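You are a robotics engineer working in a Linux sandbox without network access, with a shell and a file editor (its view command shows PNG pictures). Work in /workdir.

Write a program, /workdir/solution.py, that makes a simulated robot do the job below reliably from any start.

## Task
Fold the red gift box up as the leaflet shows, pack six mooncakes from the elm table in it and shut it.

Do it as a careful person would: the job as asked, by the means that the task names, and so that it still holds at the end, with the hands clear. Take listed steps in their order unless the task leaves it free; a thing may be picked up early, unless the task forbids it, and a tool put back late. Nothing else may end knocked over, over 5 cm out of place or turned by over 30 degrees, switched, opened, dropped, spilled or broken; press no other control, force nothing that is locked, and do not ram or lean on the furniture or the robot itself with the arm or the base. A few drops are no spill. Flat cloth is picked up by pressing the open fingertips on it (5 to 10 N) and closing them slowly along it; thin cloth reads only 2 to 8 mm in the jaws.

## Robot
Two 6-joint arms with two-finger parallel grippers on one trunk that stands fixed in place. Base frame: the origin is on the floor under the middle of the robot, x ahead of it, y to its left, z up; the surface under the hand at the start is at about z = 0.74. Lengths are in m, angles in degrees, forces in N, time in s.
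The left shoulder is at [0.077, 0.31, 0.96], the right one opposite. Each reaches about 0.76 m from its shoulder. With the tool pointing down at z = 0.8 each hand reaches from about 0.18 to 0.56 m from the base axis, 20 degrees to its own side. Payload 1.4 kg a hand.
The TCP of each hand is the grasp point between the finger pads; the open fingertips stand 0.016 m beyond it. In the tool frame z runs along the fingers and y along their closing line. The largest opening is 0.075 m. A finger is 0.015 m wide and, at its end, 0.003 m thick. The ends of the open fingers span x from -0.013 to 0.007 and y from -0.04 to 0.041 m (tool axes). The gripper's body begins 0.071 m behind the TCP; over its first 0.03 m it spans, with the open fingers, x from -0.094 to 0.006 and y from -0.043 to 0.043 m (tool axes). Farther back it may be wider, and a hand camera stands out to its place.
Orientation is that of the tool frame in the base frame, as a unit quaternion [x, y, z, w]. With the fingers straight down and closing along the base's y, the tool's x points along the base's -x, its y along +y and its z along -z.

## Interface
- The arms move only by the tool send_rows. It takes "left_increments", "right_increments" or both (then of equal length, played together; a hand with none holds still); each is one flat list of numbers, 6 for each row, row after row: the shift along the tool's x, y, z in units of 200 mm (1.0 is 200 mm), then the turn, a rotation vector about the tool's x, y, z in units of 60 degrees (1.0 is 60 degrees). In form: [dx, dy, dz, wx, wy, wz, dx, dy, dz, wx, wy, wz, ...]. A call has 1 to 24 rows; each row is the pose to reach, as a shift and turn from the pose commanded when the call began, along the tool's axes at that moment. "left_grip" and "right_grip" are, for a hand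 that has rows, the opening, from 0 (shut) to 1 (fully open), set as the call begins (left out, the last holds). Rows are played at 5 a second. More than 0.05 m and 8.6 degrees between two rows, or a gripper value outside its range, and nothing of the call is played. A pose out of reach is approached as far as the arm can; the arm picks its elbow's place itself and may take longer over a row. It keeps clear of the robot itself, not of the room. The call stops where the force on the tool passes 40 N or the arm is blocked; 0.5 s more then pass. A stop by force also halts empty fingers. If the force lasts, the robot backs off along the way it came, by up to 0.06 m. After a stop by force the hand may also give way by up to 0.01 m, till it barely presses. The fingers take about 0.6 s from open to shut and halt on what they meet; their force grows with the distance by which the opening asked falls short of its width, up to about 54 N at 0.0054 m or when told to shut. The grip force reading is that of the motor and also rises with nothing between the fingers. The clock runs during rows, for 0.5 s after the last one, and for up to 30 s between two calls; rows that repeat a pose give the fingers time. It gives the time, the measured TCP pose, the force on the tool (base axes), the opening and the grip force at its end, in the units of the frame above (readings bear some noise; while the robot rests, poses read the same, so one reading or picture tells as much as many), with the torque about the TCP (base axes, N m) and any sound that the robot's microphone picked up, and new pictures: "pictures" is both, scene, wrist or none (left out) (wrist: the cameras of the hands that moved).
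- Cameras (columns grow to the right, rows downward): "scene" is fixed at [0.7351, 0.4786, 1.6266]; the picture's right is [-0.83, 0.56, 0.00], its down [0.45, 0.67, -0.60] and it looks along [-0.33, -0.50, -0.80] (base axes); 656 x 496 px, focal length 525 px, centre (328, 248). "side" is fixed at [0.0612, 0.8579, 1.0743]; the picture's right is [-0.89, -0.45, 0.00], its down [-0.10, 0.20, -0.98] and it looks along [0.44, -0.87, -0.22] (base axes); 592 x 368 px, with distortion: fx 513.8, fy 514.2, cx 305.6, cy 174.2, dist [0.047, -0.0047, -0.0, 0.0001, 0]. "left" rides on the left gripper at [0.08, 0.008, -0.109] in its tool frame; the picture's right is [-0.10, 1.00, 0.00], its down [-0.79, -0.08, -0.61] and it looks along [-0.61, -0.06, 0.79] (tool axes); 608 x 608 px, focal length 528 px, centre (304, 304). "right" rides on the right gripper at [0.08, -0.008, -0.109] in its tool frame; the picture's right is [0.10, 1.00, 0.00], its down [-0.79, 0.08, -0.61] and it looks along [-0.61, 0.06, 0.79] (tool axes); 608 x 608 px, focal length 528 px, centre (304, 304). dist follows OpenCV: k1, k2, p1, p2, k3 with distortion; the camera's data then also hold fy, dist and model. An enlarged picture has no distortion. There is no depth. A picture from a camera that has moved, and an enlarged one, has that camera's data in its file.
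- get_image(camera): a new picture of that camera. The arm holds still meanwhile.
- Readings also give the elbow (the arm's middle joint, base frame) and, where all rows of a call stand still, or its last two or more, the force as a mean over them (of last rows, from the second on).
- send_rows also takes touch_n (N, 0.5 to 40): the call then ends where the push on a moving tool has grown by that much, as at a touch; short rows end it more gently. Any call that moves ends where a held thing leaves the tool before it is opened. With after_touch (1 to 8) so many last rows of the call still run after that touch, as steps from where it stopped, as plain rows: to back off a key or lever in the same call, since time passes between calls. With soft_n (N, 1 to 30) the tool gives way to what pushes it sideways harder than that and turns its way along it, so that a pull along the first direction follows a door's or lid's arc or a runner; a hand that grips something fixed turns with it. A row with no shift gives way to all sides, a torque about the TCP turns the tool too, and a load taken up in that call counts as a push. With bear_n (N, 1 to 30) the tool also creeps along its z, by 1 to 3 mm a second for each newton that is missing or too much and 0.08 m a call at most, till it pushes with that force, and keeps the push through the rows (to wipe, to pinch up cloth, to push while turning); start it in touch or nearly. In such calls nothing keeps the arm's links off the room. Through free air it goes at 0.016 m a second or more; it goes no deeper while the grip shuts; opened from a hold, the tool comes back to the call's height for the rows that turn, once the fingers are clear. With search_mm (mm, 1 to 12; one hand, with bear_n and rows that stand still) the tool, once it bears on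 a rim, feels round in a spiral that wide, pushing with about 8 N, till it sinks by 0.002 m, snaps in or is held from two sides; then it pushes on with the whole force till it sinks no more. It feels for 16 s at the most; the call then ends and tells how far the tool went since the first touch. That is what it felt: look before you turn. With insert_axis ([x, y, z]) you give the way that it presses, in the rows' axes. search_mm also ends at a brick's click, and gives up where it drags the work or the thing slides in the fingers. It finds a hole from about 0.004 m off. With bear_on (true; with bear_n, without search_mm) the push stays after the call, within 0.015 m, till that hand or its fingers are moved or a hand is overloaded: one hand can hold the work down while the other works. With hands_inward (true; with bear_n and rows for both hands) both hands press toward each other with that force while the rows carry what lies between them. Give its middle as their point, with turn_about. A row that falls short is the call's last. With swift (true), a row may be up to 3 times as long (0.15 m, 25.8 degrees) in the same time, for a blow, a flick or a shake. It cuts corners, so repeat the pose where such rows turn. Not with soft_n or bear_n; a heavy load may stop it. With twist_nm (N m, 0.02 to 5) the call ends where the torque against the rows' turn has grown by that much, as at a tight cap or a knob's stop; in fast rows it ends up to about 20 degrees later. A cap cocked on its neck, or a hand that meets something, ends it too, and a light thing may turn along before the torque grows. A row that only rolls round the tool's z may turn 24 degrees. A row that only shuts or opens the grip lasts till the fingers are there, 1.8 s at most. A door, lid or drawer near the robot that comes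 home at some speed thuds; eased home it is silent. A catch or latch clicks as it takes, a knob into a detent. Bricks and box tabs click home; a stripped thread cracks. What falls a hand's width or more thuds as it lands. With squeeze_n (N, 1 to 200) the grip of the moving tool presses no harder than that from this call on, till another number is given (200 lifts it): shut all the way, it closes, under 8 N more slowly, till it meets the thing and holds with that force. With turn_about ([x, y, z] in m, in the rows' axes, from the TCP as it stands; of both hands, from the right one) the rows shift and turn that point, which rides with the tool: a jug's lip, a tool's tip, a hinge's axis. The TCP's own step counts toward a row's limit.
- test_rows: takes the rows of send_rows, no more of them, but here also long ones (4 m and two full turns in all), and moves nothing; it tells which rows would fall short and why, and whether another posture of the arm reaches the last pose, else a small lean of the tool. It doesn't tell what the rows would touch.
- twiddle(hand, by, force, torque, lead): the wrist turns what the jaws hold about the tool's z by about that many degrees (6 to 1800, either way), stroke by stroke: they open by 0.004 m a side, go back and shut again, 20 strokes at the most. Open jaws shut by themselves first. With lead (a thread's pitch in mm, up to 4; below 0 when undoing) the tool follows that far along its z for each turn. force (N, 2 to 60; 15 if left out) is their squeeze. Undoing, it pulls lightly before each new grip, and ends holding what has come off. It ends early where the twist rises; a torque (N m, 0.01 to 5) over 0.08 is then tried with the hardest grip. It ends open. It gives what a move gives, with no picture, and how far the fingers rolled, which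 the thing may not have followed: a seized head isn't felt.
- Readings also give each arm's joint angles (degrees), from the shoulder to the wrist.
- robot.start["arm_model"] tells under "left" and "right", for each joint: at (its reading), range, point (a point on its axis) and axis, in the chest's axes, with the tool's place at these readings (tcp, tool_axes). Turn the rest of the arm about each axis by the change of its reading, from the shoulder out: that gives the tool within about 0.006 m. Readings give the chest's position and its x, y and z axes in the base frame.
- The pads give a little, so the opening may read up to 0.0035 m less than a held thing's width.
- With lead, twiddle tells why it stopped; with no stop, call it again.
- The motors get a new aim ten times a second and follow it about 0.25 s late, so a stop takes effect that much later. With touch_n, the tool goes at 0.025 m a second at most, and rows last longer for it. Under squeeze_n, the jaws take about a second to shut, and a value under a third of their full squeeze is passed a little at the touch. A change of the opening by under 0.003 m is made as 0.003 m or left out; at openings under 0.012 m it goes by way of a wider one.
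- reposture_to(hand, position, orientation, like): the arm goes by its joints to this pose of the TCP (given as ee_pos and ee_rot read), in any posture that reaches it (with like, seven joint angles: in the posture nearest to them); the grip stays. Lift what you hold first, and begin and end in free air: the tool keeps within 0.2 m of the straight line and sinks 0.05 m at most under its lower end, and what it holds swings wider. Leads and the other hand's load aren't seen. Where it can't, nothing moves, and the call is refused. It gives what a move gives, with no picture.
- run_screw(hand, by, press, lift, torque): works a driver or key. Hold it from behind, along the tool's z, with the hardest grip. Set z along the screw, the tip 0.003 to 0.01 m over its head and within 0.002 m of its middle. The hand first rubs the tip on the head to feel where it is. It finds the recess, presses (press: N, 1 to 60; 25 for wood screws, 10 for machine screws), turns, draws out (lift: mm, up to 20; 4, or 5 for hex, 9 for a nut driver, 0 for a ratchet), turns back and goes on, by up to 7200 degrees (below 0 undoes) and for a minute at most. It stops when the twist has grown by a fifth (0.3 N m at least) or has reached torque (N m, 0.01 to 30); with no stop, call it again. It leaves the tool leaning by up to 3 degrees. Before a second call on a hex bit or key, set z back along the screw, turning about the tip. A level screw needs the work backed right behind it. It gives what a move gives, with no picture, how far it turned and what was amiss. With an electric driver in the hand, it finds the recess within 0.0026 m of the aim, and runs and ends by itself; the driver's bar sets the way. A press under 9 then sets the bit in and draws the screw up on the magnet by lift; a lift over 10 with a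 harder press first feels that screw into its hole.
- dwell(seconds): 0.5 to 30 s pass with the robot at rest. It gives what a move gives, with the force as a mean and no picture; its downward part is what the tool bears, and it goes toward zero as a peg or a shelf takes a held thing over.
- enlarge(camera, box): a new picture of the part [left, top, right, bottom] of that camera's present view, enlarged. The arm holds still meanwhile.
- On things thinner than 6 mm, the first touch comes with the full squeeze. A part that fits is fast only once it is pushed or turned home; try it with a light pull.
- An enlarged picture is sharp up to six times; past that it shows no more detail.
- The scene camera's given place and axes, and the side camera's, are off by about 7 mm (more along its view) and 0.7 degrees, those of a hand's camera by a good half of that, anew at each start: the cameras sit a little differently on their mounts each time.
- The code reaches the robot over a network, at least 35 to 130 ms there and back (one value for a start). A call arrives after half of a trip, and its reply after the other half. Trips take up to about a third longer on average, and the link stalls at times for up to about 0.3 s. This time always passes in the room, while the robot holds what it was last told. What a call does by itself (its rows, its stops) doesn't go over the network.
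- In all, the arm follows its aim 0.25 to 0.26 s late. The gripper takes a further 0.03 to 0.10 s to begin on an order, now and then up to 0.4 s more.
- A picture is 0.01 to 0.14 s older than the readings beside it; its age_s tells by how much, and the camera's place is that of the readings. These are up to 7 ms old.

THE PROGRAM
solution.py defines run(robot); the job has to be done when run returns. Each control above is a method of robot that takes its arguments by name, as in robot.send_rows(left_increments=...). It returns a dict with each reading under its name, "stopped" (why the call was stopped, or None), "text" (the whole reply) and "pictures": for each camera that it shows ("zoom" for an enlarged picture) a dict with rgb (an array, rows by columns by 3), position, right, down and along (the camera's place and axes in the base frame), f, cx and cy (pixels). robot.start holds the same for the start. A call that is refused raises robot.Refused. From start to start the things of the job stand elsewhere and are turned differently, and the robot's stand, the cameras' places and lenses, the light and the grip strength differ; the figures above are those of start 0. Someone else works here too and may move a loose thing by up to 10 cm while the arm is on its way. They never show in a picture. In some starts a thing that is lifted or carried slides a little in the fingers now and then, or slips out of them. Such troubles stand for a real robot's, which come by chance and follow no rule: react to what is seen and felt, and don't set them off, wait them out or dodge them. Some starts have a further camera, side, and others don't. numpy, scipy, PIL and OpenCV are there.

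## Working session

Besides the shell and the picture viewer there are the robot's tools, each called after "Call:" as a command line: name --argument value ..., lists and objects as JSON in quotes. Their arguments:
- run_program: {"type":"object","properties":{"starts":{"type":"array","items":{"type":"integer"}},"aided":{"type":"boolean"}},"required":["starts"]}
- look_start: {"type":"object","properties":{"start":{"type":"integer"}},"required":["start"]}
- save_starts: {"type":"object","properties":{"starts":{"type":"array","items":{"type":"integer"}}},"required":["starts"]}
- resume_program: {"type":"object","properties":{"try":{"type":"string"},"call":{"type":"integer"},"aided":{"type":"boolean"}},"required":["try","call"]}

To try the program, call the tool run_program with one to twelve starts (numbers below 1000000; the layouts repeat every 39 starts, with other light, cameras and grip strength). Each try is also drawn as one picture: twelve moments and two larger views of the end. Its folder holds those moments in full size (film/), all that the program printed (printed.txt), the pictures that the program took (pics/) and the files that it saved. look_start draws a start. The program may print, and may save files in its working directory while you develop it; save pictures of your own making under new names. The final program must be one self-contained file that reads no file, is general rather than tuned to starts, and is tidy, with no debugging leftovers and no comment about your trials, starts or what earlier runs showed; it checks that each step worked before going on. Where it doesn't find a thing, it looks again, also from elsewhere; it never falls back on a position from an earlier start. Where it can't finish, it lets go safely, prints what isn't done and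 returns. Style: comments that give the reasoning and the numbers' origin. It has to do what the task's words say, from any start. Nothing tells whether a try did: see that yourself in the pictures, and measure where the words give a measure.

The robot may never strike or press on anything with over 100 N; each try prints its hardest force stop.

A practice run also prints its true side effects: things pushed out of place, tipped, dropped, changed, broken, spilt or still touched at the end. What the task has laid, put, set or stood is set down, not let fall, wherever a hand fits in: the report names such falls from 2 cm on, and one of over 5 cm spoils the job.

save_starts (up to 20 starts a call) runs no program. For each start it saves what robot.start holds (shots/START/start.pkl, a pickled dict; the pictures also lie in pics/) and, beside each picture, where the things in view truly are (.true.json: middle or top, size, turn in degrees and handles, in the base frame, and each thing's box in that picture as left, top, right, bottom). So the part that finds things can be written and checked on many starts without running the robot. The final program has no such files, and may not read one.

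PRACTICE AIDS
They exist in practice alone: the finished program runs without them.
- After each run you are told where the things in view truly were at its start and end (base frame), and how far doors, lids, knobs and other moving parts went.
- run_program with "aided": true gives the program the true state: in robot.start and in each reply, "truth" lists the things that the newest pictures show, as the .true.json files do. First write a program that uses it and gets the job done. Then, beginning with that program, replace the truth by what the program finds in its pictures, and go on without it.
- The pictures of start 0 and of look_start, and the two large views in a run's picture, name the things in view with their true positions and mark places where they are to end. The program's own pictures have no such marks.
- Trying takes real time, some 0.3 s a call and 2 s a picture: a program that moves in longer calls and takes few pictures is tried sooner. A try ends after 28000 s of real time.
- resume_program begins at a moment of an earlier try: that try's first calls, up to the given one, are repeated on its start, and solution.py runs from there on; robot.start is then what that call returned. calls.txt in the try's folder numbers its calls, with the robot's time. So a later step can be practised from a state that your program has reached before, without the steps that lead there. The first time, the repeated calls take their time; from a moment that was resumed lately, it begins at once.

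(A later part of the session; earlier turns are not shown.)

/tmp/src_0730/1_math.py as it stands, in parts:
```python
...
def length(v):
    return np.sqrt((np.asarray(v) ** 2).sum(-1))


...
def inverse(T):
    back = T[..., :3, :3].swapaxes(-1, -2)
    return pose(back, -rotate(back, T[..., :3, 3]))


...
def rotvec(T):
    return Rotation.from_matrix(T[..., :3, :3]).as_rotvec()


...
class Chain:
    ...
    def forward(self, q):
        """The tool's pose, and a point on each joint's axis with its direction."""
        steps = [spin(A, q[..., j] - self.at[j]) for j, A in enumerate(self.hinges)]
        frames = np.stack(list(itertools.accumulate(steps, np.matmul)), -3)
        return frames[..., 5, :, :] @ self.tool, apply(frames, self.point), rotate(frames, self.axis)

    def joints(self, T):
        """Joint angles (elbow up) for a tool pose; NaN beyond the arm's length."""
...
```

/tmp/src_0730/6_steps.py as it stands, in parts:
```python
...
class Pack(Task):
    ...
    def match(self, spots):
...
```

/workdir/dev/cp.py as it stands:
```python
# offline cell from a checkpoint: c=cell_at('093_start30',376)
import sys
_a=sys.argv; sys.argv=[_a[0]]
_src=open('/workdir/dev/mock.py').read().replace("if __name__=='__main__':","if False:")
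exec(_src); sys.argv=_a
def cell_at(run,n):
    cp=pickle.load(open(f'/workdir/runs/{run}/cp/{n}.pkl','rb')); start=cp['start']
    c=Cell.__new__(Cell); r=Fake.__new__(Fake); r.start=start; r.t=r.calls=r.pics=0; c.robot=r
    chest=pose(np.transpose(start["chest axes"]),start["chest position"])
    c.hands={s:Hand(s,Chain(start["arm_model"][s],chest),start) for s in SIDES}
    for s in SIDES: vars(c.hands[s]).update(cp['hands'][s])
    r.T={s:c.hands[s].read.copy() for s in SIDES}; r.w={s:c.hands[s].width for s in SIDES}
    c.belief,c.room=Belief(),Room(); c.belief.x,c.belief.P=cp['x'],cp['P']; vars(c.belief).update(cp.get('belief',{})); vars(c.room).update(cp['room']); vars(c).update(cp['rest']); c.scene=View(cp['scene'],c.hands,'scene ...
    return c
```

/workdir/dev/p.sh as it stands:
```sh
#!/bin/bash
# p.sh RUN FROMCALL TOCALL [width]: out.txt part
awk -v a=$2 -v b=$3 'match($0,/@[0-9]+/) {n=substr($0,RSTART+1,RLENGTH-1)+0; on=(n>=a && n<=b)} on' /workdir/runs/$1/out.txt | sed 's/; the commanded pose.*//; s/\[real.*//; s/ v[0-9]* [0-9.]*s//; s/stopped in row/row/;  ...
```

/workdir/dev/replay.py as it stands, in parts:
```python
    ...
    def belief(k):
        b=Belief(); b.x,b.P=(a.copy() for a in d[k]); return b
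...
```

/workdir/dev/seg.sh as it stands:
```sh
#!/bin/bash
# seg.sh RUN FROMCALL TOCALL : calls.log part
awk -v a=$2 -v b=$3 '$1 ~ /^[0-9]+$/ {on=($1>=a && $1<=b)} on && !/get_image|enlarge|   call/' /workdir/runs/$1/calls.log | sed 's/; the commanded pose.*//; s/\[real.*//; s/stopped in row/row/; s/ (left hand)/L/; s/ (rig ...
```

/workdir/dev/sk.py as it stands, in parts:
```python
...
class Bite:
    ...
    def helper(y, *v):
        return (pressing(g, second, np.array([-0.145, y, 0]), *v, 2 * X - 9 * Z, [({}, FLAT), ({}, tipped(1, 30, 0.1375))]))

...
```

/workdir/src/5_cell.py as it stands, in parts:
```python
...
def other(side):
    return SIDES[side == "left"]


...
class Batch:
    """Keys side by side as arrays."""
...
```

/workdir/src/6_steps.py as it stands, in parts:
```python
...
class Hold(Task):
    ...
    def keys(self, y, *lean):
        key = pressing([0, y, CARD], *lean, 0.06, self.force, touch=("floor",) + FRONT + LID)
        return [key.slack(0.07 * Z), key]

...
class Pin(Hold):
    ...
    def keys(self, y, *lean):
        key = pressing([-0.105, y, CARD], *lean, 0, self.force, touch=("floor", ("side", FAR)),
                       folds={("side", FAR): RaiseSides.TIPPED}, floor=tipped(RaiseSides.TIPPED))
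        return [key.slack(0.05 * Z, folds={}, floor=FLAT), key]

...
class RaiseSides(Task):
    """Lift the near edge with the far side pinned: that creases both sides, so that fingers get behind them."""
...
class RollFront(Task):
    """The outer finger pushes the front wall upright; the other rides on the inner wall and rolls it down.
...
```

```bash
cd /workdir; dev/seg.sh 095_start60 414 439 180; echo; dev/seg.sh 095_start47 273 300 180; echo; dev/seg.sh 095_start47 90 99 180
```

```text
414 822 l[11] [1 -82 83] w19 F[0 -0 1] r[11] [3 277 77] w0 F[1 -0 -0] B(-10,3,-0) 
## glance ('left',) err(10,-3,0.1) (np.float64(61.17484442443326), np.float64(68.0001160241909))
416 826 l[11] [5 -71 30] w20 F[-1 -0 8] B(-10,3,-0) 
## glance ('right',) err(10,-3,-0.0) (np.float64(21.468784547156357), np.float64(22.416935461799522))
418 827 r[4] [-3 223 50] w0 F[-1 -0 -0] B(-10,3,0) 
419 833 l[24] [6 -70 29] w20 F[-1 -6 8] r[24] [-7 78 80] w0 F[3 12 11] B(-11,0,1) li80 ba36 
420 834 l[2] [5 -74 29] w20 F[0 -9 9] r[2] [-16 70 80] w0 F[4 19 13] B(-16,-5,4) 
421 838 dwell {'seconds': 4} fr90 ri80 in99 ba42 li76 fl70 feN90 feF90
422 844 l[23] [2 -86 28] w21 F[-0 -5 12] r[23] [-13 35 123] w0 F[1 16 15] B(-24,-18,8) li77 wN81 
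423 848 dwell {'seconds': 4} fr89 ri80 in99 li73 fl70 feN90 feF90 wN80
424 851 l[16] [-1 -127 52] w19 F[-0 0 0] B(-21,-48,7) li73 row 8L: slip
425 854 l[10] [1 -106 148] w19 F[2 -1 -2] r[10] [-4 12 86] w0 F[-0 2 2] B(-16,-67,5) li79 wN79 beF87 
426 855 l[3] [-1 -65 154] w70 F[2 -3 1] B(-17,-79,3) fl86 ba20 
427 857 l[9] [-3 -49 84] w70 F[1 -2 5] B(-17,-79,3) li96 fl144 ba0 sN88 
428 860 r[9] [-0 107 26] w0 F[-1 0 1] B(-17,-79,3) li45 ba14 fl78 
429 861 r[2] [2 74 30] w0 F[2 1 1] B(-17,-79,3) 
430 863 l[6] [12 -12 65] w70 F[-0 -1 -0] r[6] [2 74 30] w0 F[1 -0 1] B(-17,-79,3) 
431 865 l[8] [9 28 70] w70 F[-1 -3 2] r[8] [1 61 38] w0 F[1 3 -2] B(-16,-79,4) fl60 
432 866 l[4] [9 28 62] w70 F[-0 -2 5] r[4] [1 60 38] w0 F[0 1 -2] B(-16,-77,4) li55 ba7 fl61 
433 868 l[4] [9 28 54] w70 F[-1 -2 4] r[4] [1 60 38] w0 F[0 1 -1] B(-16,-77,4) li60 ba3 
434 870 l[8] [22 -23 34] w70 F[-1 -0 -0] r[8] [1 71 30] w0 F[-0 0 -0] B(-16,-77,4) li47 ba11 
435 872 l[6] [4 -46 101] w70 F[0 0 -0] r[6] [0 119 86] w0 F[-1 -1 -1] B(-16,-77,4) li44 
436 875 l[11] [188 -160 235] w75 F[-1 0 1] r[11] [117 331 239] w75 F[-1 0 0] B(-16,-77,4) 
## look@439 t=875 v3 2.6s B(0.442,0.143,176) fr89 ri80 in99 ba11 li44 fl61 sN88 sF88 feN90 feF90 beN87 beF87 wN79 wF86 | err(10,-6,0.4) cakes 0+6

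273 506 l[10] [1 -148 87] w45 F[0 0 1] r[10] [-1 58 78] w60 F[0 1 1] B(0,0,-0) 
## glance ('right',) err(0,-3,0.3) (np.float64(57.22988494863705), np.float64(60.86572703792791))
275 511 r[20] [1 58 2] w60 F[-2 0 20] B(-1,-1,-0) 
## glance ('left',) err(0,-2,0.4) (np.float64(68.01715368171818), np.float64(69.7477467467064))
277 513 l[5] [-0 -130 31] w45 F[-1 -1 -1] B(-0,2,-0) ri58 fr24 
278 517 l[19] [-0 -61 49] w45 F[-1 -5 0] B(-0,2,-0) ri55 fr89 feN91 feF90 
279 519 l[6] [-0 -56 46] w45 F[-1 -6 1] B(-0,2,-0) ri59 feN93 
280 520 l[3] [-0 -57 44] w42 F[0 -5 3] B(-0,2,-0) ri61 
281 522 l[6] [0 -54 36] w42 F[-1 -4 2] B(-0,2,-1) ri80 in11 
282 523 l[2] [-0 -55 35] w38 F[-1 -4 3] B(-0,2,-1) ri84 in13 
283 525 l[5] [0 -54 30] w37 F[1 -4 4] B(-0,2,-1) ri95 in15 
284 526 l[2] [-0 -55 29] w33 F[0 -6 2] B(-0,3,-1) ri97 in18 
285 528 l[4] [0 -55 26] w32 F[1 -5 7] B(-0,3,-1) in24 fr91 
286 529 l[3] [0 -55 26] w32 F[1 -5 11] B(-0,3,-1) feN91 
287 530 l[3] [0 -55 24] w32 F[-0 -4 10] B(-0,3,-1) in28 
288 531 l[2] [-3 -57 25] w33 F[0 -1 0] B(-3,2,-1) row 1L: slip
289 533 l[4] [-1 -55 21] w32 F[-1 -5 10] r[4] [1 64 2] w60 F[-1 -1 17] B(-3,2,-1) in31 
290 534 l[4] [1 -55 4] w32 F[-0 -4 9] B(-3,2,-1) in46 
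291 536 l[3] [-2 -59 7] w31 F[0 -0 -0] B(-5,2,-1) in50 fr88 feN90 row 3L: slip
292 538 l[3] [-3 -60 7] w31 F[0 0 -0] r[3] [-4 55 10] w60 F[-1 -1 -1] B(-7,1,-1) row 3R: the arm was blocked
## TROUBLE@292 row 3R: the arm was blocked
293 540 r[3] [-3 59 8] w68 F[-1 -0 1] B(-7,1,-1) 
294 541 r[4] [1 103 46] w68 F[-2 -2 -2] B(-6,2,-1) beN84 
295 542 l[3] [-2 -56 6] w40 F[-1 0 1] B(-6,2,-1) in41 fr86 ri88 
296 544 l[4] [23 -59 59] w40 F[-3 2 -0] B(20,3,-1 t11) in83 fr68 ri38 ba3 feN87 li3 
297 547 l[9] [156 -167 241] w75 F[-1 0 1] r[9] [57 254 241] w75 F[0 -0 0] B(19,8,-1) in52 li-0 ri42 fr52 
## look@300 t=547 v3 1.6s B(0.380,0.064,173) fr52 ri42 in52 ba3 sN86 sF90 feN87 feF88 beN84 beF86 | err(-0,-4,0.1) in+64 ri+37 STALE? feF=63 VISION FAIL cakes 6+0
## RollFront@300 0.63 left (20, -1) (0.058, 42, 270, 0) 

90 165 l[9] [-116 -1 70] w66 F[2 0 0] B(1,2,-1) 
## glance ('left',) err(-1,-2,0.7) (np.float64(57.641311119789925), np.float64(62.76787459764709))
92 168 l[11] [-120 0 3] w66 F[5 0 8] B(1,2,-1) 
93 169 l[4] [-113 0 3] w40 F[-2 0 11] B(-0,2,-1) sF27 
94 171 l[3] [-114 -1 12] w22 F[-1 -1 13] B(2,2,-1) sF43 
95 173 l[3] [-100 0 24] w13 F[-4 -0 -0] B(17,4,1) sF52 row 3L: slip
96 174 l[2] [-94 2 28] w12 F[-4 1 -1] B(20,7,1 t1) sF55 row 1L: slip
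97 175 l[2] [-98 -6 3] w10 F[-4 -1 11] B(33,7,4 t10) sF10 ba3 
98 176 l[4] [-97 -6 3] w0 F[1 -0 11] B(34,7,4 t10) 
## TROUBLE@98 the left jaws don't hold what they should in ['do:1748', 'take_side:1580', 'pinch:1189']
99 178 l[5] [-105 -6 8] w24 F[3 0 2] B(35,8,5 t4) ba0 
```

```bash
cd /workdir; for r in runs/09[345]*; do awk -v r=$(basename $r) '/^[A-Za-z].*@/{t=$1} /TROUBLE/{print r, t, substr($0,1,130)}' $r/out.txt; done | grep -v "ShutLid" | cut -c1-170; dev/seg.sh 095_start60 331 343 150; dev/seg.sh 095_start42 355 372 150
```

```text
093_start12 RaiseSides@20   TROUBLE@23 stopped in row 19 (right hand): the arm was blocked (hand on something outside); the commanded pose is now the measur
093_start18 sF@71   TROUBLE@79 stopped in row 11 (left hand): the force on the tool passed its limit at 40 N (the readings are from after the stop);
093_start20 sN@47   TROUBLE@51 stopped in row 4 (right hand): the force on the tool passed its limit at 40 N (the readings are from after the stop);
093_start20 sF@81   TROUBLE@89 the right jaws don't hold what they should in ['do:1720', 'take_side:1556', 'pinch:1165']
093_start23 CreaseRim@160   TROUBLE@169 stopped in row 1 (right hand): the force on the tool passed its limit at 40 N (the readings are from after the stop)
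093_start30 wN@376   TROUBLE@378 the box isn't where it was in ['do:1734', 'approach:1438', 'g:2511']
093_start30 c3@458   TROUBLE@460 a cake isn't where it was in ['do:2319']
093_start30 c3@466   TROUBLE@468 a cake isn't where it was in ['do:2319']
093_start30 c3@474   TROUBLE@476 a cake isn't where it was in ['do:2319']
093_start30 c3@482   TROUBLE@484 a cake isn't where it was in ['do:2319']
093_start30 c3@490   TROUBLE@492 a cake isn't where it was in ['do:2319']
095_start40 RaiseSides@20   TROUBLE@24 row 12 (row 12: the arm would meet the other arm; short by 0.01 m and 1.0 degrees) in ['do:1710', 'approach:1468', 't
095_start40 c5@468   TROUBLE@472 the left jaws don't hold what they should in ['do:2394', 'pinch:1189', 'check_grip:1194']
095_start42 c2@367   TROUBLE@371 the left jaws don't hold what they should in ['do:2394', 'pinch:1189', 'check_grip:1194']
095_start43 sF@79   TROUBLE@88 the left jaws don't hold what they should in ['do:1748', 'take_side:1580', 'pinch:1189']
095_start43 c1@361   TROUBLE@365 the left jaws don't hold what they should in ['do:2394', 'pinch:1189', 'check_grip:1194']
095_start43 c5@600   TROUBLE@604 the left jaws don't hold what they should in ['do:2394', 'pinch:1189', 'check_grip:1194']
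095_start47 sF@89   TROUBLE@98 the left jaws don't hold what they should in ['do:1748', 'take_side:1580', 'pinch:1189']
095_start47 sF@126   TROUBLE@134 the left jaws don't hold what they should in ['do:1748', 'take_side:1580', 'pinch:1189']
095_start47 RollFront@272   TROUBLE@292 stopped in row 3 (right hand): the arm was blocked; the commanded pose is now the measured one in ['do:1875', 'do:11
095_start47 RollFront@362   TROUBLE@381 stopped in row 4 (right hand): the arm was blocked (hand on something outside); the commanded pose is now the measur
095_start51 RaiseSides@20   TROUBLE@23 stopped in row 19 (right hand): the arm was blocked (hand on something outside); the commanded pose is now the measur
095_start51 RollFront@254   TROUBLE@268 stopped in row 5 (right hand): the arm was blocked (hand on something outside); the commanded pose is now the measur
095_start51 LockFront@321   TROUBLE@335 the tabs haven't clicked in ['do:1917']
095_start51 LockFront@373   TROUBLE@387 the tabs haven't clicked in ['do:1917']
095_start51 wN@500   TROUBLE@512 row 1 (row 1: the arm would meet the other arm; short by 0.008 m and 0.0 degrees) in ['do:1770', 'let_go:1198', 'do:
095_start51 c5@604   TROUBLE@606 a cake isn't where it was in ['do:2389']
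095_start51 Carry@649   TROUBLE@650 row 1 (row 1: the arm would meet the other arm; short by 0.039 m and 5.0 degrees) in ['do:2188', 'approach:1464', 't
095_start60 wN@280   TROUBLE@292 row 2 (row 2: the arm would meet the other arm; short by 0.016 m and 0.0 degrees) in ['do:1770', 'let_go:1198', 'do:
095_start66 LockFront@235   TROUBLE@249 the tabs haven't clicked in ['do:1917']
095_start73 RollFront@181   TROUBLE@198 stopped in row 4 (right hand): the arm was blocked; the commanded pose is now the measured one in ['do:1875', 'do:11
095_start73 RollFront@206   TROUBLE@219 stopped in row 4 (right hand): the arm was blocked (hand on something outside); the commanded pose is now the measur
095_start73 RollFront@227   TROUBLE@243 stopped in row 4 (right hand): the arm was blocked (hand on something outside); the commanded pose is now the measur
095_start75 c5@448   TROUBLE@453 what was held has left the jaws in ['do:2396', 'do:1181', 'both:1178']
331 652 l[11] [-121 -184 96] w68 F[2 0 0] r[11] [123 330 240] w75 F[-0 -0 1] B(0,0,0) 
333 655 l[9] [-135 -188 11] w68 F[2 -0 1] B(0,0,0) 
334 658 l[9] [-135 -188 8] w44 F[1 -0 -1] B(0,0,0) 
335 662 l[16] [-57 39 58] w44 F[-6 2 -2] B(0,0,0) ba12 
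## glance ('left',) err(3,1,-0.2) ba+19 (np.float64(15.687418894231104), np.float64(26.68407585657687))
337 664 l[6] [-64 38 19] w44 F[0 1 2] B(-4,-1,0) beF81 
338 666 l[3] [-64 38 18] w55 F[-1 -1 2] B(-6,-2,1) beF74 
339 667 l[4] [-61 37 65] w55 F[4 -2 -1] B(-6,-2,1) 
340 670 l[13] [196 -166 240] w75 F[-1 1 -1] B(-6,-2,1) 
## look@343 t=670 v3 1.1s B(0.426,0.062,172) fr89 ri80 in99 ba12 li18 fl70 sN89 sF88 feN90 feF90 beN87 beF74 wN85 wF86 | err(10,-3,0.1) cakes 5+1
## c2@343 0.80 left (8, 180) (8, 60) [424 293]->[486 74] 
355 690 l[10] [-60 -138 100] w68 F[1 -1 -1] B(0,0,0) 
357 693 l[9] [-81 -137 9] w68 F[-0 0 -0] B(0,0,0) 
358 698 l[9] [-79 -137 6] w43 F[0 1 0] B(0,0,0) 
359 701 l[12] [-62 41 57] w43 F[0 1 -1] B(0,0,0) ba11 
## glance ('left',) err(3,1,-0.1) ba+20 in+5 (np.float64(14.601552259873506), np.float64(24.851164059955085))
361 703 l[6] [-60 37 13] w43 F[0 0 1] B(-3,-1,0) 
362 704 l[3] [-60 37 14] w54 F[2 -1 -1] B(-4,-2,0) beF82 
363 706 l[4] [-60 38 63] w54 F[0 -0 -0] B(-4,-2,0) 
364 709 l[13] [186 -167 241] w75 F[-1 0 1] B(-4,-2,0) 
## look@367 t=709 v3 1.1s B(0.417,0.058,171) fr89 ri85 in94 ba11 li16 fl70 sN89 sF90 feN90 feF90 beN87 beF82 wN85 wF86 | err(8,1,-0.2) ri-5 cakes 4+1
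## c2@367 0.80 left (8, 195) (8, 60) [339 201]->[477 68] 
368 715 l[10] [114 -125 98] w68 F[1 -1 -0] B(-8,-1,0) 
370 718 l[9] [95 -131 8] w68 F[-0 0 -0] B(-8,-1,0) 
371 725 l[9] [96 -131 7] w0 F[0 0 -0] B(-8,-1,0) 
## TROUBLE@371 the left jaws don't hold what they should in ['do:2394', 'pinch:1189', 'check_grip:1194']
372 726 l[3] [94 -132 6] w24 F[-1 -0 -0] B(-8,-1,0) 
```

```bash
cd /workdir; cat > /tmp/lag.py <<'E'
exec(open('/workdir/dev/cp.py').read())
import re
for run in sorted(glob.glob('/workdir/runs/095*')):
    txt=open(run+'/out.txt').read().split('\n')
    for k,l in enumerate(txt):
        m=re.match(r'RollFront@(\d+) (\S+) left (\(.*?\)) (\(.*?\))',l)
        m2=re.match(r'RaiseSides@(\d+) (\S+) (\w+) (\(\(.*?\).*?\)) (\(.*?\))',l)
        if m or m2:
            nxt=[]
            for x in txt[k+1:]:
                if 'look@' in x: break
                nxt.append(x)
            try: c=cell_at(run.split('/')[-1],int((m or m2)[1]))
            except Exception as e: continue
            if m: t=RollFront(c); how=eval(m[4]); side='right'
            else: t=RaiseSides(c); how=eval(m2[5]); side=other(m2[3])
            key=t.helper.keys(*how)[1]; h=c.hands[side]
            q,cmd=c.joints(side,Batch([key],c.belief.folds),c.belief.box); lag=inverse(h.chain.forward(q)[0])@h.chain.forward(cmd)[0]
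            print(run[-2:],l[:14],how,'lag %.0f mm %.1f deg'%(length(lag[0,:3,3])*1000,np.degrees(length(rotvec(lag)))[0]),(cmd-q)[0].round(),'slips',sum('slip' in x or 'left the tool' in x for x in nxt),'BLOCKED' if any('blocked' in x for x in nxt) else '')
E
python3 /tmp/lag.py; dev/seg.sh 095_start73 190 199 170;  dev/seg.sh 095_start51 21 24 170; grep -n "STIFFNESS" src/1_math.py
```

```text
40 RaiseSides@20  (-0.045, 5, 150, 90) lag 84 mm 12.0 deg [ 0.  6.  3.  2.  4. -0.] slips 0 
40 RaiseSides@34  (-0.045, 20, 90, 0) lag 83 mm 11.7 deg [-0.  6.  3.  3.  1. -0.] slips 0 
40 RollFront@205  (0.058, 42, 270, 0) lag 102 mm 18.7 deg [ 0.  6.  3.  8.  8. -0.] slips 3 
40 RollFront@241  (0.058, 42, 270, 0) lag 102 mm 18.6 deg [ 0.  6.  3.  8.  8. -0.] slips 3 
42 RaiseSides@29  (0.045, 35, 300, 0) lag 67 mm 9.3 deg [ 0.  5.  3. -1.  6. -0.] slips 0 
42 RollFront@192  (0.058, 42, 270, 0) lag 90 mm 17.7 deg [-0.  5.  3.  8.  8. -0.] slips 4 
43 RaiseSides@38  (-0.045, 5, 150, 90) lag 76 mm 11.3 deg [ 0.  5.  3.  2.  4. -0.] slips 0 
43 RollFront@214  (0.058, 42, 270, 0) lag 81 mm 14.9 deg [-0.  5.  3.  3.  9. -0.] slips 4 
47 RaiseSides@38  (0.045, 35, 270, 0) lag 109 mm 17.8 deg [ 0.  6.  4.  8.  4. -0.] slips 0 
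47 RollFront@272  (0.058, 42, 270, 0) lag 111 mm 20.5 deg [ 0.  6.  4. 10.  7. -0.] slips 2 BLOCKED
47 RollFront@300  (0.058, 42, 270, 0) lag 111 mm 20.7 deg [ 0.  6.  3. 11.  6. -0.] slips 0 
47 RollFront@330  (0.058, 42, 270, 0) lag 111 mm 20.7 deg [ 0.  6.  3. 11.  6. -0.] slips 2 
47 RollFront@362  (0.058, 42, 270, 0) lag 113 mm 21.0 deg [ 0.  6.  4. 11.  6. -0.] slips 1 BLOCKED
47 RollFront@400  (0.058, 42, 300, 0) lag 95 mm 17.5 deg [ 0.  6.  3.  6.  9. -0.] slips 4 
51 RaiseSides@20  (0.045, 35, 270, 0) lag 126 mm 19.4 deg [ 0.  7.  4.  9.  3. -0.] slips 0 BLOCKED
51 RaiseSides@49  (0.045, 35, 270, 0) lag 116 mm 17.7 deg [ 0.  6.  4.  7.  4. -0.] slips 0 
51 RollFront@254  (0.058, 42, 270, 0) lag 123 mm 21.8 deg [ 0.  6.  4. 11.  6. -0.] slips 1 BLOCKED
51 RollFront@287  (0.058, 42, 270, 0) lag 106 mm 17.7 deg [ 0.  6.  4.  5.  9. -0.] slips 3 
51 RollFront@341  (0.058, 42, 270, 0) lag 109 mm 17.9 deg [ 0.  7.  4.  5.  9. -0.] slips 2 
51 RollFront@393  (0.058, 42, 270, 0) lag 109 mm 18.0 deg [ 0.  7.  4.  5.  9. -0.] slips 0 
54 RaiseSides@21  (0.045, 5, 240, 0) lag 51 mm 5.3 deg [-0.  5.  2. -2. -1. -0.] slips 0 
54 RollFront@182  (0.058, 42, 270, 0) lag 82 mm 16.1 deg [ 0.  5.  3.  6.  9. -0.] slips 5 
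60 RaiseSides@20  (-0.045, 20, 90, 0) lag 81 mm 11.8 deg [-0.  6.  3.  3.  1. -0.] slips 0 
60 RollFront@193  (0.058, 42, 270, 0) lag 105 mm 19.5 deg [-0.  5.  3.  9.  7. -0.] slips 4 
66 RaiseSides@20  (-0.045, 35, 90, 0) lag 100 mm 15.4 deg [-0.  6.  3.  5.  5. -0.] slips 0 
66 RollFront@203  (0.058, 42, 270, 0) lag 103 mm 19.5 deg [-0.  5.  3. 10.  7. -0.] slips 2 
73 RaiseSides@20  (-0.045, 5, 150, 90) lag 69 mm 10.4 deg [-0.  5.  3.  2.  4. -0.] slips 0 
73 RollFront@181  (0.058, 42, 270, 0) lag 113 mm 21.2 deg [ 0.  6.  3. 12.  5. -0.] slips 2 BLOCKED
73 RollFront@206  (0.04, 42, 270, 0) lag 118 mm 21.8 deg [ 0.  6.  4. 12.  5. -0.] slips 1 BLOCKED
73 RollFront@227  (0.058, 42, 270, 0) lag 112 mm 21.1 deg [ 0.  6.  3. 11.  6. -0.] slips 2 BLOCKED
73 RollFront@251  (0.058, 30, 270, 0) lag 96 mm 17.0 deg [ 0.  6.  3.  8.  3. -0.] slips 4 
75 RaiseSides@20  (-0.045, 35, 90, 0) lag 104 mm 15.1 deg [ 0.  6.  3.  4.  5. -0.] slips 0 
75 RollFront@203  (0.058, 42, 270, 0) lag 105 mm 19.4 deg [ 0.  6.  3.  9.  7. -0.] slips 3 
75 RollFront@239  (0.058, 42, 270, 0) lag 105 mm 19.3 deg [ 0.  6.  3.  9.  7. -0.] slips 2 
190 374 l[3] [0 -60 43] w42 F[-1 -4 4] B(-4,-4,-0) ri66 
191 376 l[6] [0 -57 29] w42 F[-0 -4 4] B(-4,-4,-0) ri92 in7 feN95 
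192 377 l[3] [1 -59 28] w37 F[1 -4 1] B(-4,-4,-0) ri98 
193 378 l[5] [0 -57 28] w36 F[-1 -5 3] B(-4,-4,-0) in13 feN92 
194 380 l[2] [0 -57 28] w35 F[-1 -6 2] B(-4,-4,-0) 
195 381 l[4] [1 -61 29] w34 F[0 -1 1] B(-4,-6,-0) in17 row 3L: slip
196 382 l[4] [1 -58 27] w34 F[0 -6 10] r[4] [-1 61 1] w60 F[-2 -1 20] B(-4,-6,-0) feN91 
197 384 l[3] [1 -64 26] w32 F[-0 0 -0] B(-2,-9,1 t1) in28 feF90 row 3L: slip
198 386 l[4] [2 -65 24] w32 F[-1 1 1] r[4] [-6 50 11] w60 F[-1 0 1] B(-1,-10,1) in30 row 4R: the arm was blocked
## TROUBLE@198 row 4R: the arm was blocked
199 387 l[3] [1 -62 24] w41 F[-1 -1 1] B(-2,-9,1) in24 
21 40 l[16] [114 -27 58] w70 F[1 1 1] r[16] [-103 45 56] w0 F[1 1 -1] B(-3,-7,1) 
## glance ('right',) err(3,6,-0.7) (np.float64(56.302968908478434), np.float64(59.66476358732067))
23 45 r[19] [-106 40 8] w0 F[2 3 -0] B(-3,-6,1) row 19R: the arm was blocked (hand on something outside)
## TROUBLE@23 row 19R: the arm was blocked (hand on something outside)
24 46 l[3] [114 -27 58] w75 F[-0 -0 -0] B(-3,-6,1) 
```

```bash
cd /workdir; dev/p.sh 095_start40 205 290 | cut -c1-170; dev/seg.sh 095_start40 211 241 130 | grep -v "^##"; dev/p.sh 095_start75 203 290 | cut -c1-170;  dev/seg.sh 095_start75 215 239 130| grep -v "^##"
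```

```text
 look@205 t=392 B(0.429,-0.003,172) fr18 ri58 in7 sN86 sF83 feN87 feF80 beN86 beF86 | err(3,-2,0.1) STALE? in=21 VF cakes 5+0
RollFront@205 0.69 left (35, -1) (0.058, 42, 270, 0) 
 call 219 row 4L: slip
 call 222 row 3L: slip
 call 225 row 3L: slip
 look@241 t=448 B(0.434,-0.006,172) fr65 ri60 in58 sN86 sF83 feN87 feF90 beN85 beF86 | err(3,-4,-0.0) beN-6 beF-5 STALE? in=19 ri=98 fr=52 VF cakes 5+0
RollFront@241 0.69 left (35, -1) (0.058, 42, 270, 0) 
 call 257 row 2L: slip
 call 260 row 2L: slip
 call 265 row 2L: slip
 look@274 t=501 B(0.435,-0.008,172) fr90 ri70 in107 beN85 beF86 | err(5,-2,-0.1) feN-4 cakes 5+0
LockFront@274 0.99 left (0, -1, 0.05) 
 call 286 click, click
211 408 l[19] [-0 -64 47] w45 F[0 -6 0] B(-4,2,0) ri59 fr84 feN89 feF90 
212 409 l[6] [0 -58 44] w45 F[0 -5 -0] B(-4,2,0) ri65 fr91 feN93 feF100 
213 410 l[2] [-0 -59 43] w42 F[-0 -5 -0] B(-4,2,0) 
214 412 l[6] [1 -55 39] w42 F[1 -6 4] B(-4,3,0) ri78 in12 
215 413 l[2] [0 -57 38] w38 F[1 -6 5] B(-4,3,0) ri81 feF97 
216 414 l[5] [1 -55 34] w38 F[1 -5 4] B(-4,3,0) ri92 in15 feF94 
217 416 l[3] [0 -56 33] w35 F[1 -5 7] B(-4,3,0) ri93 
218 417 l[5] [0 -56 27] w35 F[2 -5 9] B(-4,3,0) ri98 in23 
219 419 l[4] [-5 -59 25] w33 F[-0 -0 0] B(-8,2,0 t1) in35 feF91 row 4L: slip
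220 420 l[3] [-1 -56 21] w33 F[-4 -4 6] r[3] [4 63 3] w59 F[1 -1 20] B(-6,4,0) feN91 
221 422 l[4] [1 -56 8] w33 F[-2 -3 6] B(-6,4,0) in44 
222 423 l[3] [-3 -59 10] w31 F[-1 0 -0] B(-9,3,0) in48 feN90 feF90 row 3L: slip
223 425 l[3] [0 -56 7] w31 F[-3 -2 6] r[3] [6 63 2] w59 F[1 -2 17] B(-7,5,0) 
224 426 l[5] [-0 -57 7] w31 F[-1 -1 3] B(-7,5,0) 
225 428 l[3] [-3 -61 9] w25 F[1 -0 -1] B(-9,4,0) in58 row 3L: slip
226 429 l[3] [-2 -59 7] w25 F[-3 -1 3] r[3] [7 62 3] w59 F[1 -0 18] B(-8,6,0) fr89 
227 430 l[3] [-2 -59 7] w25 F[-2 0 -1] B(-8,6,0) 
228 432 l[2] [-2 -61 8] w22 F[0 -1 2] B(-8,6,0) in71 ri89 
229 432 l[2] [-2 -61 8] w22 F[-1 -1 3] B(-8,6,0) 
230 434 l[2] [-2 -61 8] w21 F[-1 -2 2] B(-8,6,0) in74 ri88 
231 434 l[2] [-2 -61 8] w21 F[-0 -2 1] B(-8,6,0) 
232 436 l[3] [-3 -64 7] w20 F[-1 2 -1] B(-8,6,0) in78 ri85 
233 437 l[2] [-3 -66 8] w14 F[1 0 -1] B(-8,6,0) in101 ri72 
234 441 dwell {'seconds': 3} fr89 ri72 in101 feN90 feF90 beN86 beF86
235 442 l[3] [-1 -68 8] w26 F[-1 0 -1] B(-8,6,0) 
236 443 l[3] [24 -72 49] w26 F[-1 -1 1] B(-8,6,0) in58 ri60 feN87 fr66 
237 446 r[10] [5 65 64] w59 F[-1 -1 -1] B(-9,7,0) 
238 448 l[10] [203 -224 240] w75 F[0 0 -1] r[10] [87 190 239] w75 F[0 0 -1] B(-8,8,0) 
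 look@203 t=419 B(0.395,0.031,174) fr25 ri56 in3 sN86 sF85 feN87 feF86 beN87 beF85 | err(13,1,-0.3) cakes 6+0
RollFront@203 0.61 left (35, -1) (0.058, 42, 270, 0) 
 call 220 row 3L: slip
 call 224 row 2L: slip
 call 230 row 2L: slip
 look@239 t=476 B(0.398,0.027,174) fr71 ri55 in62 sN88 sF85 feN87 feF90 beN87 beF85 | err(13,1,-0.1) ri+49 in-58 STALE? fr=57 VF cakes 6+0
RollFront@239 0.70 left (35, -1) (0.058, 42, 270, 0) 
 call 257 row 1L: slip
 call 260 row 2L: slip
 look@271 t=528 B(0.400,0.025,174) beN87 beF85 | err(13,2,0.5) feN-9 ri-7 cakes 6+0
LockFront@271 1.05 left (0, -1, 0) 
 call 278 click, click
 look@285 t=551 B(0.399,0.027,174) beN87 beF85 | err(14,1,0.6) cakes 6+0
LiftLid@285 0.57 right (14, 0, -30, 1) (0.02, 30, 90, 0) 
215 443 l[2] [-1 -56 32] w35 F[-1 -5 4] B(-15,-3,0) ri97 feF95 
216 444 l[4] [-1 -56 27] w34 F[1 -5 9] B(-15,-2,0) ri99 in22 
217 446 l[4] [-1 -57 25] w32 F[1 -4 11] B(-15,-2,0) in28 
218 447 l[3] [-0 -56 23] w32 F[0 -5 10] B(-15,-2,0) in31 feN93 
219 448 l[4] [3 -56 5] w32 F[-2 -3 9] B(-15,-2,0) in47 feF92 
220 450 l[4] [-2 -60 9] w30 F[1 0 -1] B(-18,-1,0 t1) in52 fr88 ri97 feN89 feF89 row 3L: slip
221 451 l[4] [1 -56 6] w30 F[-2 -4 5] r[4] [2 62 1] w60 F[-3 -1 18] B(-17,0,0) 
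222 453 l[5] [0 -57 6] w30 F[-2 -1 2] B(-17,0,0) 
223 454 l[2] [-0 -59 6] w25 F[-1 -3 1] B(-17,0,0) in58 
224 455 l[3] [-2 -62 8] w25 F[-0 -0 -0] B(-18,1,0) row 2L: slip
225 457 l[4] [-1 -60 7] w24 F[-0 -0 2] r[4] [2 63 1] w60 F[-3 -2 17] B(-18,1,0) 
226 458 l[2] [-1 -61 7] w21 F[-0 -2 2] B(-18,1,0) in74 ri87 
227 459 l[2] [-1 -61 7] w21 F[-0 -3 2] B(-18,1,0) in76 
228 460 l[2] [-1 -62 7] w20 F[-3 -1 0] B(-18,1,0) in77 
229 461 l[3] [-2 -64 7] w20 F[-1 2 -2] B(-17,1,0) in80 ri84 
230 463 l[2] [-3 -68 8] w13 F[-1 1 0] B(-18,1,0) in108 ri70 row 2L: slip
231 464 l[3] [-1 -69 7] w13 F[-0 1 0] r[3] [2 63 1] w60 F[-1 -3 18] B(-17,2,0) fr90 
232 468 dwell {'seconds': 3} fr90 ri70 in108 feN90 feF90 beN87 beF85
233 469 l[3] [-0 -71 7] w26 F[-1 -0 0] B(-17,2,0) 
234 470 l[3] [30 -71 48] w26 F[-0 0 -1] B(-17,2,0) sN88 
235 473 r[10] [5 65 65] w60 F[-1 -0 -1] B(-16,2,0) ri55 in65 feN88 fr71 
236 476 l[10] [158 -202 239] w75 F[-0 -0 -1] r[10] [53 217 237] w75 F[0 0 0] B(-16,3,0) in62 
```

```bash
cd /workdir; dev/p.sh 095_start66 203 290 | cut -c1-170; dev/seg.sh 095_start66 226 270 130 | grep -v "^## glance"; dev/p.sh 095_start51 254 440 | cut -c1-170|grep -v slip; dev/seg.sh 095_start51 311 341 130 | grep -v "^## glance"
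```

```text
 look@203 t=407 B(0.391,0.023,172) fr21 ri58 in3 sN86 sF88 feN87 feF87 beN86 beF86 | err(0,2,-0.1) in+10 ri-9 cakes 6+0
RollFront@203 0.75 left (20, -1) (0.058, 42, 270, 0) 
 call 221 row 2L: slip
 call 226 row 2L: slip
 look@235 t=458 B(0.392,0.025,172) fr90 ri70 in107 beN85 beF86 | err(1,3,-0.2) cakes 6+0
LockFront@235 1.05 left (0, -1, 0) 
 TROUBLE@249 the tabs haven't clicked in ['do:1917']
 look@255 t=488 B(0.392,0.024,172) fr90 ri70 in108 beN85 beF86 | err(1,3,-0.1) cakes 6+0
LockFront@255 1.00 left (0, -1, 0.05) 
 call 262 click, click
 look@269 t=510 B(0.391,0.025,172) beN85 beF86 | err(1,2,0.1) cakes 6+0
Carry@269 1.04 left ('front', 0, 0, -1) -> (0.42,0.03,172) 
 look@280 t=525 B(0.419,0.027,172) beN85 beF86 | err(1,3,-0.3) cakes 6+0
LiftLid@280 0.53 right (14, 0.04, -30, 1) (0.02, 30, 60, 0) 
226 445 l[2] [-1 -73 7] w13 F[0 0 0] B(-3,-3,-0) in108 ri70 row 2L: slip
227 447 l[3] [1 -71 6] w13 F[-1 -1 0] r[3] [0 66 3] w60 F[-0 0 20] B(-2,-3,-0) 
228 450 dwell {'seconds': 3} fr90 ri70 in108 feN90 feF90 beN85 beF86
229 451 l[3] [1 -72 6] w26 F[0 0 0] B(-2,-3,-0) 
230 452 l[3] [18 -69 54] w26 F[-1 0 -1] B(-2,-3,-0) 
231 455 r[10] [4 65 66] w60 F[-0 0 -0] B(-2,-3,-0) 
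232 458 l[10] [158 -206 241] w74 F[-0 -0 0] r[10] [94 289 247] w75 F[1 -0 0] B(-2,-3,-0) sN88 
## look@235 t=458 v3 0.7s B(0.392,0.025,172) fr90 ri70 in107 sN88 sF88 feN90 feF90 beN85 beF86 | err(1,3,-0.2) cakes 6+0
## LockFront@235 1.05 left (0, -1, 0) 
236 461 l[11] [1 -72 75] w26 F[1 -1 -0] r[11] [93 291 239] w75 F[-0 -0 0] B(-1,-3,0) 
238 463 l[4] [-1 -68 29] w26 F[0 0 -0] B(-1,-1,0) 
239 466 l[10] [-0 -69 27] w9 F[1 0 -0] B(-0,1,0) in111 fr90 
240 468 l[7] [0 -69 26] w9 F[-1 1 6] B(-0,1,0) 
241 470 l[7] [-0 -69 25] w9 F[-0 0 12] B(-0,1,0) 
242 472 l[7] [0 -69 24] w9 F[0 -1 16] B(-0,1,0) ri73 in107 
243 474 l[7] [5 -67 21] w14 F[-0 0 -1] B(-0,1,0) ri70 
244 475 l[3] [4 -68 23] w26 F[-0 0 -0] B(-0,1,0) 
245 477 l[3] [4 -67 73] w26 F[0 -0 -1] B(-0,1,0) 
246 478 l[4] [-0 -65 59] w0 F[-0 -0 -1] B(-0,1,0) 
247 480 l[7] [-0 -65 43] w0 F[2 -1 18] B(-0,1,0) 
248 482 dwell {'seconds': 1} fr90 ri70 in108 sN88 sF88 feN90 feF90 beF86
249 483 l[5] [2 -66 73] w0 F[0 0 -1] B(-0,-0,0) 
## TROUBLE@249 the tabs haven't clicked in ['do:1917']
250 484 l[3] [2 -64 74] w24 F[-0 -1 1] B(-0,-0,0) 
251 486 l[4] [3 -63 130] w24 F[1 -0 -1] B(-0,-0,0) 
252 488 l[11] [165 -201 242] w75 F[-1 0 1] B(-0,-0,0) 
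## look@255 t=488 v3 0.6s B(0.392,0.024,172) fr90 ri70 in108 sN88 sF88 feN90 feF90 beN85 beF86 | err(1,3,-0.1) cakes 6+0
## LockFront@255 1.00 left (0, -1, 0.05) 
256 492 l[11] [49 -73 80] w26 F[-0 -1 1] B(-1,-3,0) 
258 494 l[4] [49 -70 26] w26 F[-0 -0 1] B(-2,-2,0) 
259 497 l[10] [50 -69 24] w9 F[-1 -0 1] B(-2,-1,0) in110 
260 499 l[7] [50 -70 23] w9 F[0 -1 6] B(-2,-1,0) 
261 501 l[7] [50 -70 22] w9 F[0 -0 11] B(-2,-1,0) ri75 in105 
262 503 l[7] [50 -71 21] w9 F[1 1 17] B(-2,-1,0) ri81 in100 click, click
263 505 l[6] [54 -70 15] w14 F[0 -1 0] B(-1,-1,0) 
264 506 l[3] [52 -70 20] w26 F[-1 1 -0] B(-1,-1,0) 
265 507 l[3] [52 -70 70] w26 F[1 0 -1] B(-1,-1,0) 
266 510 l[11] [159 -202 237] w75 F[-0 -1 0] B(-1,-1,0) 
## look@269 t=510 v3 0.6s B(0.391,0.025,172) fr89 ri80 in98 sN88 sF88 feN90 feF90 beN85 beF86 | err(1,2,0.1) cakes 6+0
## Carry@269 1.04 left ('front', 0, 0, -1) -> (0.42,0.03,172) 
270 514 l[11] [6 -71 78] w24 F[1 -0 1] B(-1,-2,-0) 
 look@254 t=490 B(0.439,0.052,165) fr19 ri60 in4 sN86 sF86 feN86 feF88 beN87 beF88 | err(10,6,-0.7) STALE? in=17 VF cakes 6+0
RollFront@254 0.60 left (35, -1) (0.058, 42, 270, 0) 
 call 268 row 5R: the arm was blocked (hand on something outside)
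 TROUBLE@268 row 5R: the arm was blocked (hand on something outside)
 look@276 t=526 B(0.440,0.048,164) fr52 ri61 in6 sN86 sF86 feN87 feF92 beN87 beF88 | err(9,7,-0.6) cakes 6+0
Carry@276 1.04 left (('side', 1), 0, 0, 1) -> (0.45,0.06,188) 
 look@287 t=544 B(0.453,0.058,188) fr52 ri60 in6 sN86 sF86 feN87 feF88 beN87 beF88 | err(12,3,-0.2) feN-4 cakes 6+0
RollFront@287 0.60 left (20, -1) (0.058, 42, 270, 0) 
 look@321 t=598 B(0.453,0.055,187) fr90 ri70 in107 beN87 beF88 | err(12,3,-0.8) feN-8 cakes 6+0
LockFront@321 1.04 left (0, -1, 0) 
 TROUBLE@335 the tabs haven't clicked in ['do:1917']
 look@341 t=631 B(0.452,0.060,188) fr53 ri56 in63 sN87 sF88 feN86 feF88 beN86 beF88 | err(11,2,-0.3) in-15 STALE? ri=71 VF cakes 6+0
RollFront@341 0.58 left (20, -1) (0.058, 42, 270, 0) 
 look@373 t=683 B(0.452,0.056,187) beN86 beF88 | err(11,4,-0.6) cakes 6+0
LockFront@373 1.00 left (0, -1, 0.05) 
 TROUBLE@387 the tabs haven't clicked in ['do:1917']
 look@393 t=714 B(0.447,0.062,187) fr53 ri56 in63 sN87 sF88 feN86 feF88 beN86 beF88 | err(12,3,-0.8) in-26 STALE? ri=82 VF cakes 6+0
RollFront@393 0.59 left (20, -1) (0.058, 42, 270, 0) 
 look@423 t=764 B(0.448,0.059,187) beN86 beF88 | err(12,4,-1.0) cakes 6+0
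LockFront@423 0.97 left (0, -1, -0.05) 
 call 430 click, click
 look@437 t=786 B(0.447,0.061,188) beN86 beF88 | err(12,4,-0.5) cakes 6+0
LiftLid@437 0.63 right (14, 0, -30, 1) (0.02, 30, 60, 0) 
311 584 l[3] [1 -65 5] w20 F[0 -0 0] B(-12,-1,0) in79 ri85 
312 586 l[2] [2 -68 6] w13 F[0 0 0] B(-12,-1,0) in108 ri70 row 2L: slip
313 587 l[3] [2 -70 5] w13 F[-0 0 1] r[3] [-1 66 -1] w60 F[-3 -2 19] B(-12,-0,0) 
314 591 dwell {'seconds': 3} fr90 ri70 in108 feN90 feF90 beN87 beF88
315 592 l[3] [1 -71 6] w26 F[0 0 -1] B(-12,-0,0) 
316 593 l[3] [17 -70 52] w26 F[-1 2 -1] B(-12,-0,0) 
317 596 r[10] [7 62 62] w60 F[1 0 -1] B(-12,-0,0) 
318 598 l[9] [174 -147 309] w75 F[-1 -1 1] r[9] [165 214 239] w75 F[-2 0 2] B(-12,-0,0) sN88 
## look@321 t=598 v3 0.7s B(0.453,0.055,187) fr90 ri70 in107 sN88 sF88 feN90 feF90 beN87 beF88 | err(12,3,-0.8) feN-8 cakes 6+0
## LockFront@321 1.04 left (0, -1, 0) 
322 602 l[10] [3 -69 76] w26 F[1 0 -0] r[10] [163 218 239] w75 F[-1 -0 -0] B(-12,-3,1) 
324 604 l[4] [-1 -70 29] w26 F[-0 -1 -0] B(-13,-1,1) 
325 608 l[10] [-1 -71 28] w9 F[1 0 0] B(-12,-3,1) in110 fr90 
326 610 l[8] [-2 -71 27] w9 F[2 -1 5] B(-12,-3,1) 
327 612 l[8] [-2 -71 26] w9 F[1 -0 11] B(-13,-3,1) 
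328 614 l[8] [-2 -72 25] w9 F[-1 -0 17] B(-13,-3,1) 
329 616 l[7] [-2 -72 24] w14 F[0 -1 0] B(-12,-5,1 t1) ri75 in95 
330 617 l[3] [-2 -70 27] w26 F[0 -0 0] B(-12,-7,1) ri71 in72 fr86 feN89 
331 619 l[3] [-0 -71 73] w26 F[2 -1 -0] B(-11,-12,1 t8) ri65 in68 fr84 
332 620 l[4] [-0 -69 57] w10 F[5 -2 -1] B(-12,-6,1 t7) ri72 in101 fr89 
333 622 l[8] [-2 -70 28] w8 F[-4 0 11] B(-13,-3,1) ri69 in111 
334 624 dwell {'seconds': 1} fr90 ri69 in111 sN88 sF88 feN90 feF90 beF88
335 626 l[5] [-0 -71 72] w8 F[-0 -1 -1] B(-12,-4,1 t1) 
## TROUBLE@335 the tabs haven't clicked in ['do:1917']
336 627 l[3] [-2 -72 74] w24 F[-2 1 -1] B(-11,-5,1) in63 ri56 fr53 feF88 feN86 
337 628 l[4] [-2 -71 130] w24 F[1 -0 -0] B(-11,-5,1) 
338 631 l[9] [177 -145 313] w75 F[-1 0 -0] B(-11,-5,1) 
## look@341 t=631 v3 1.5s B(0.452,0.060,188) fr53 ri56 in63 sN87 sF88 feN86 feF88 beN86 beF88 | err(11,2,-0.3) in-15 STALE? ri=71 
## RollFront@341 0.58 left (20, -1) (0.058, 42, 270, 0) 
```

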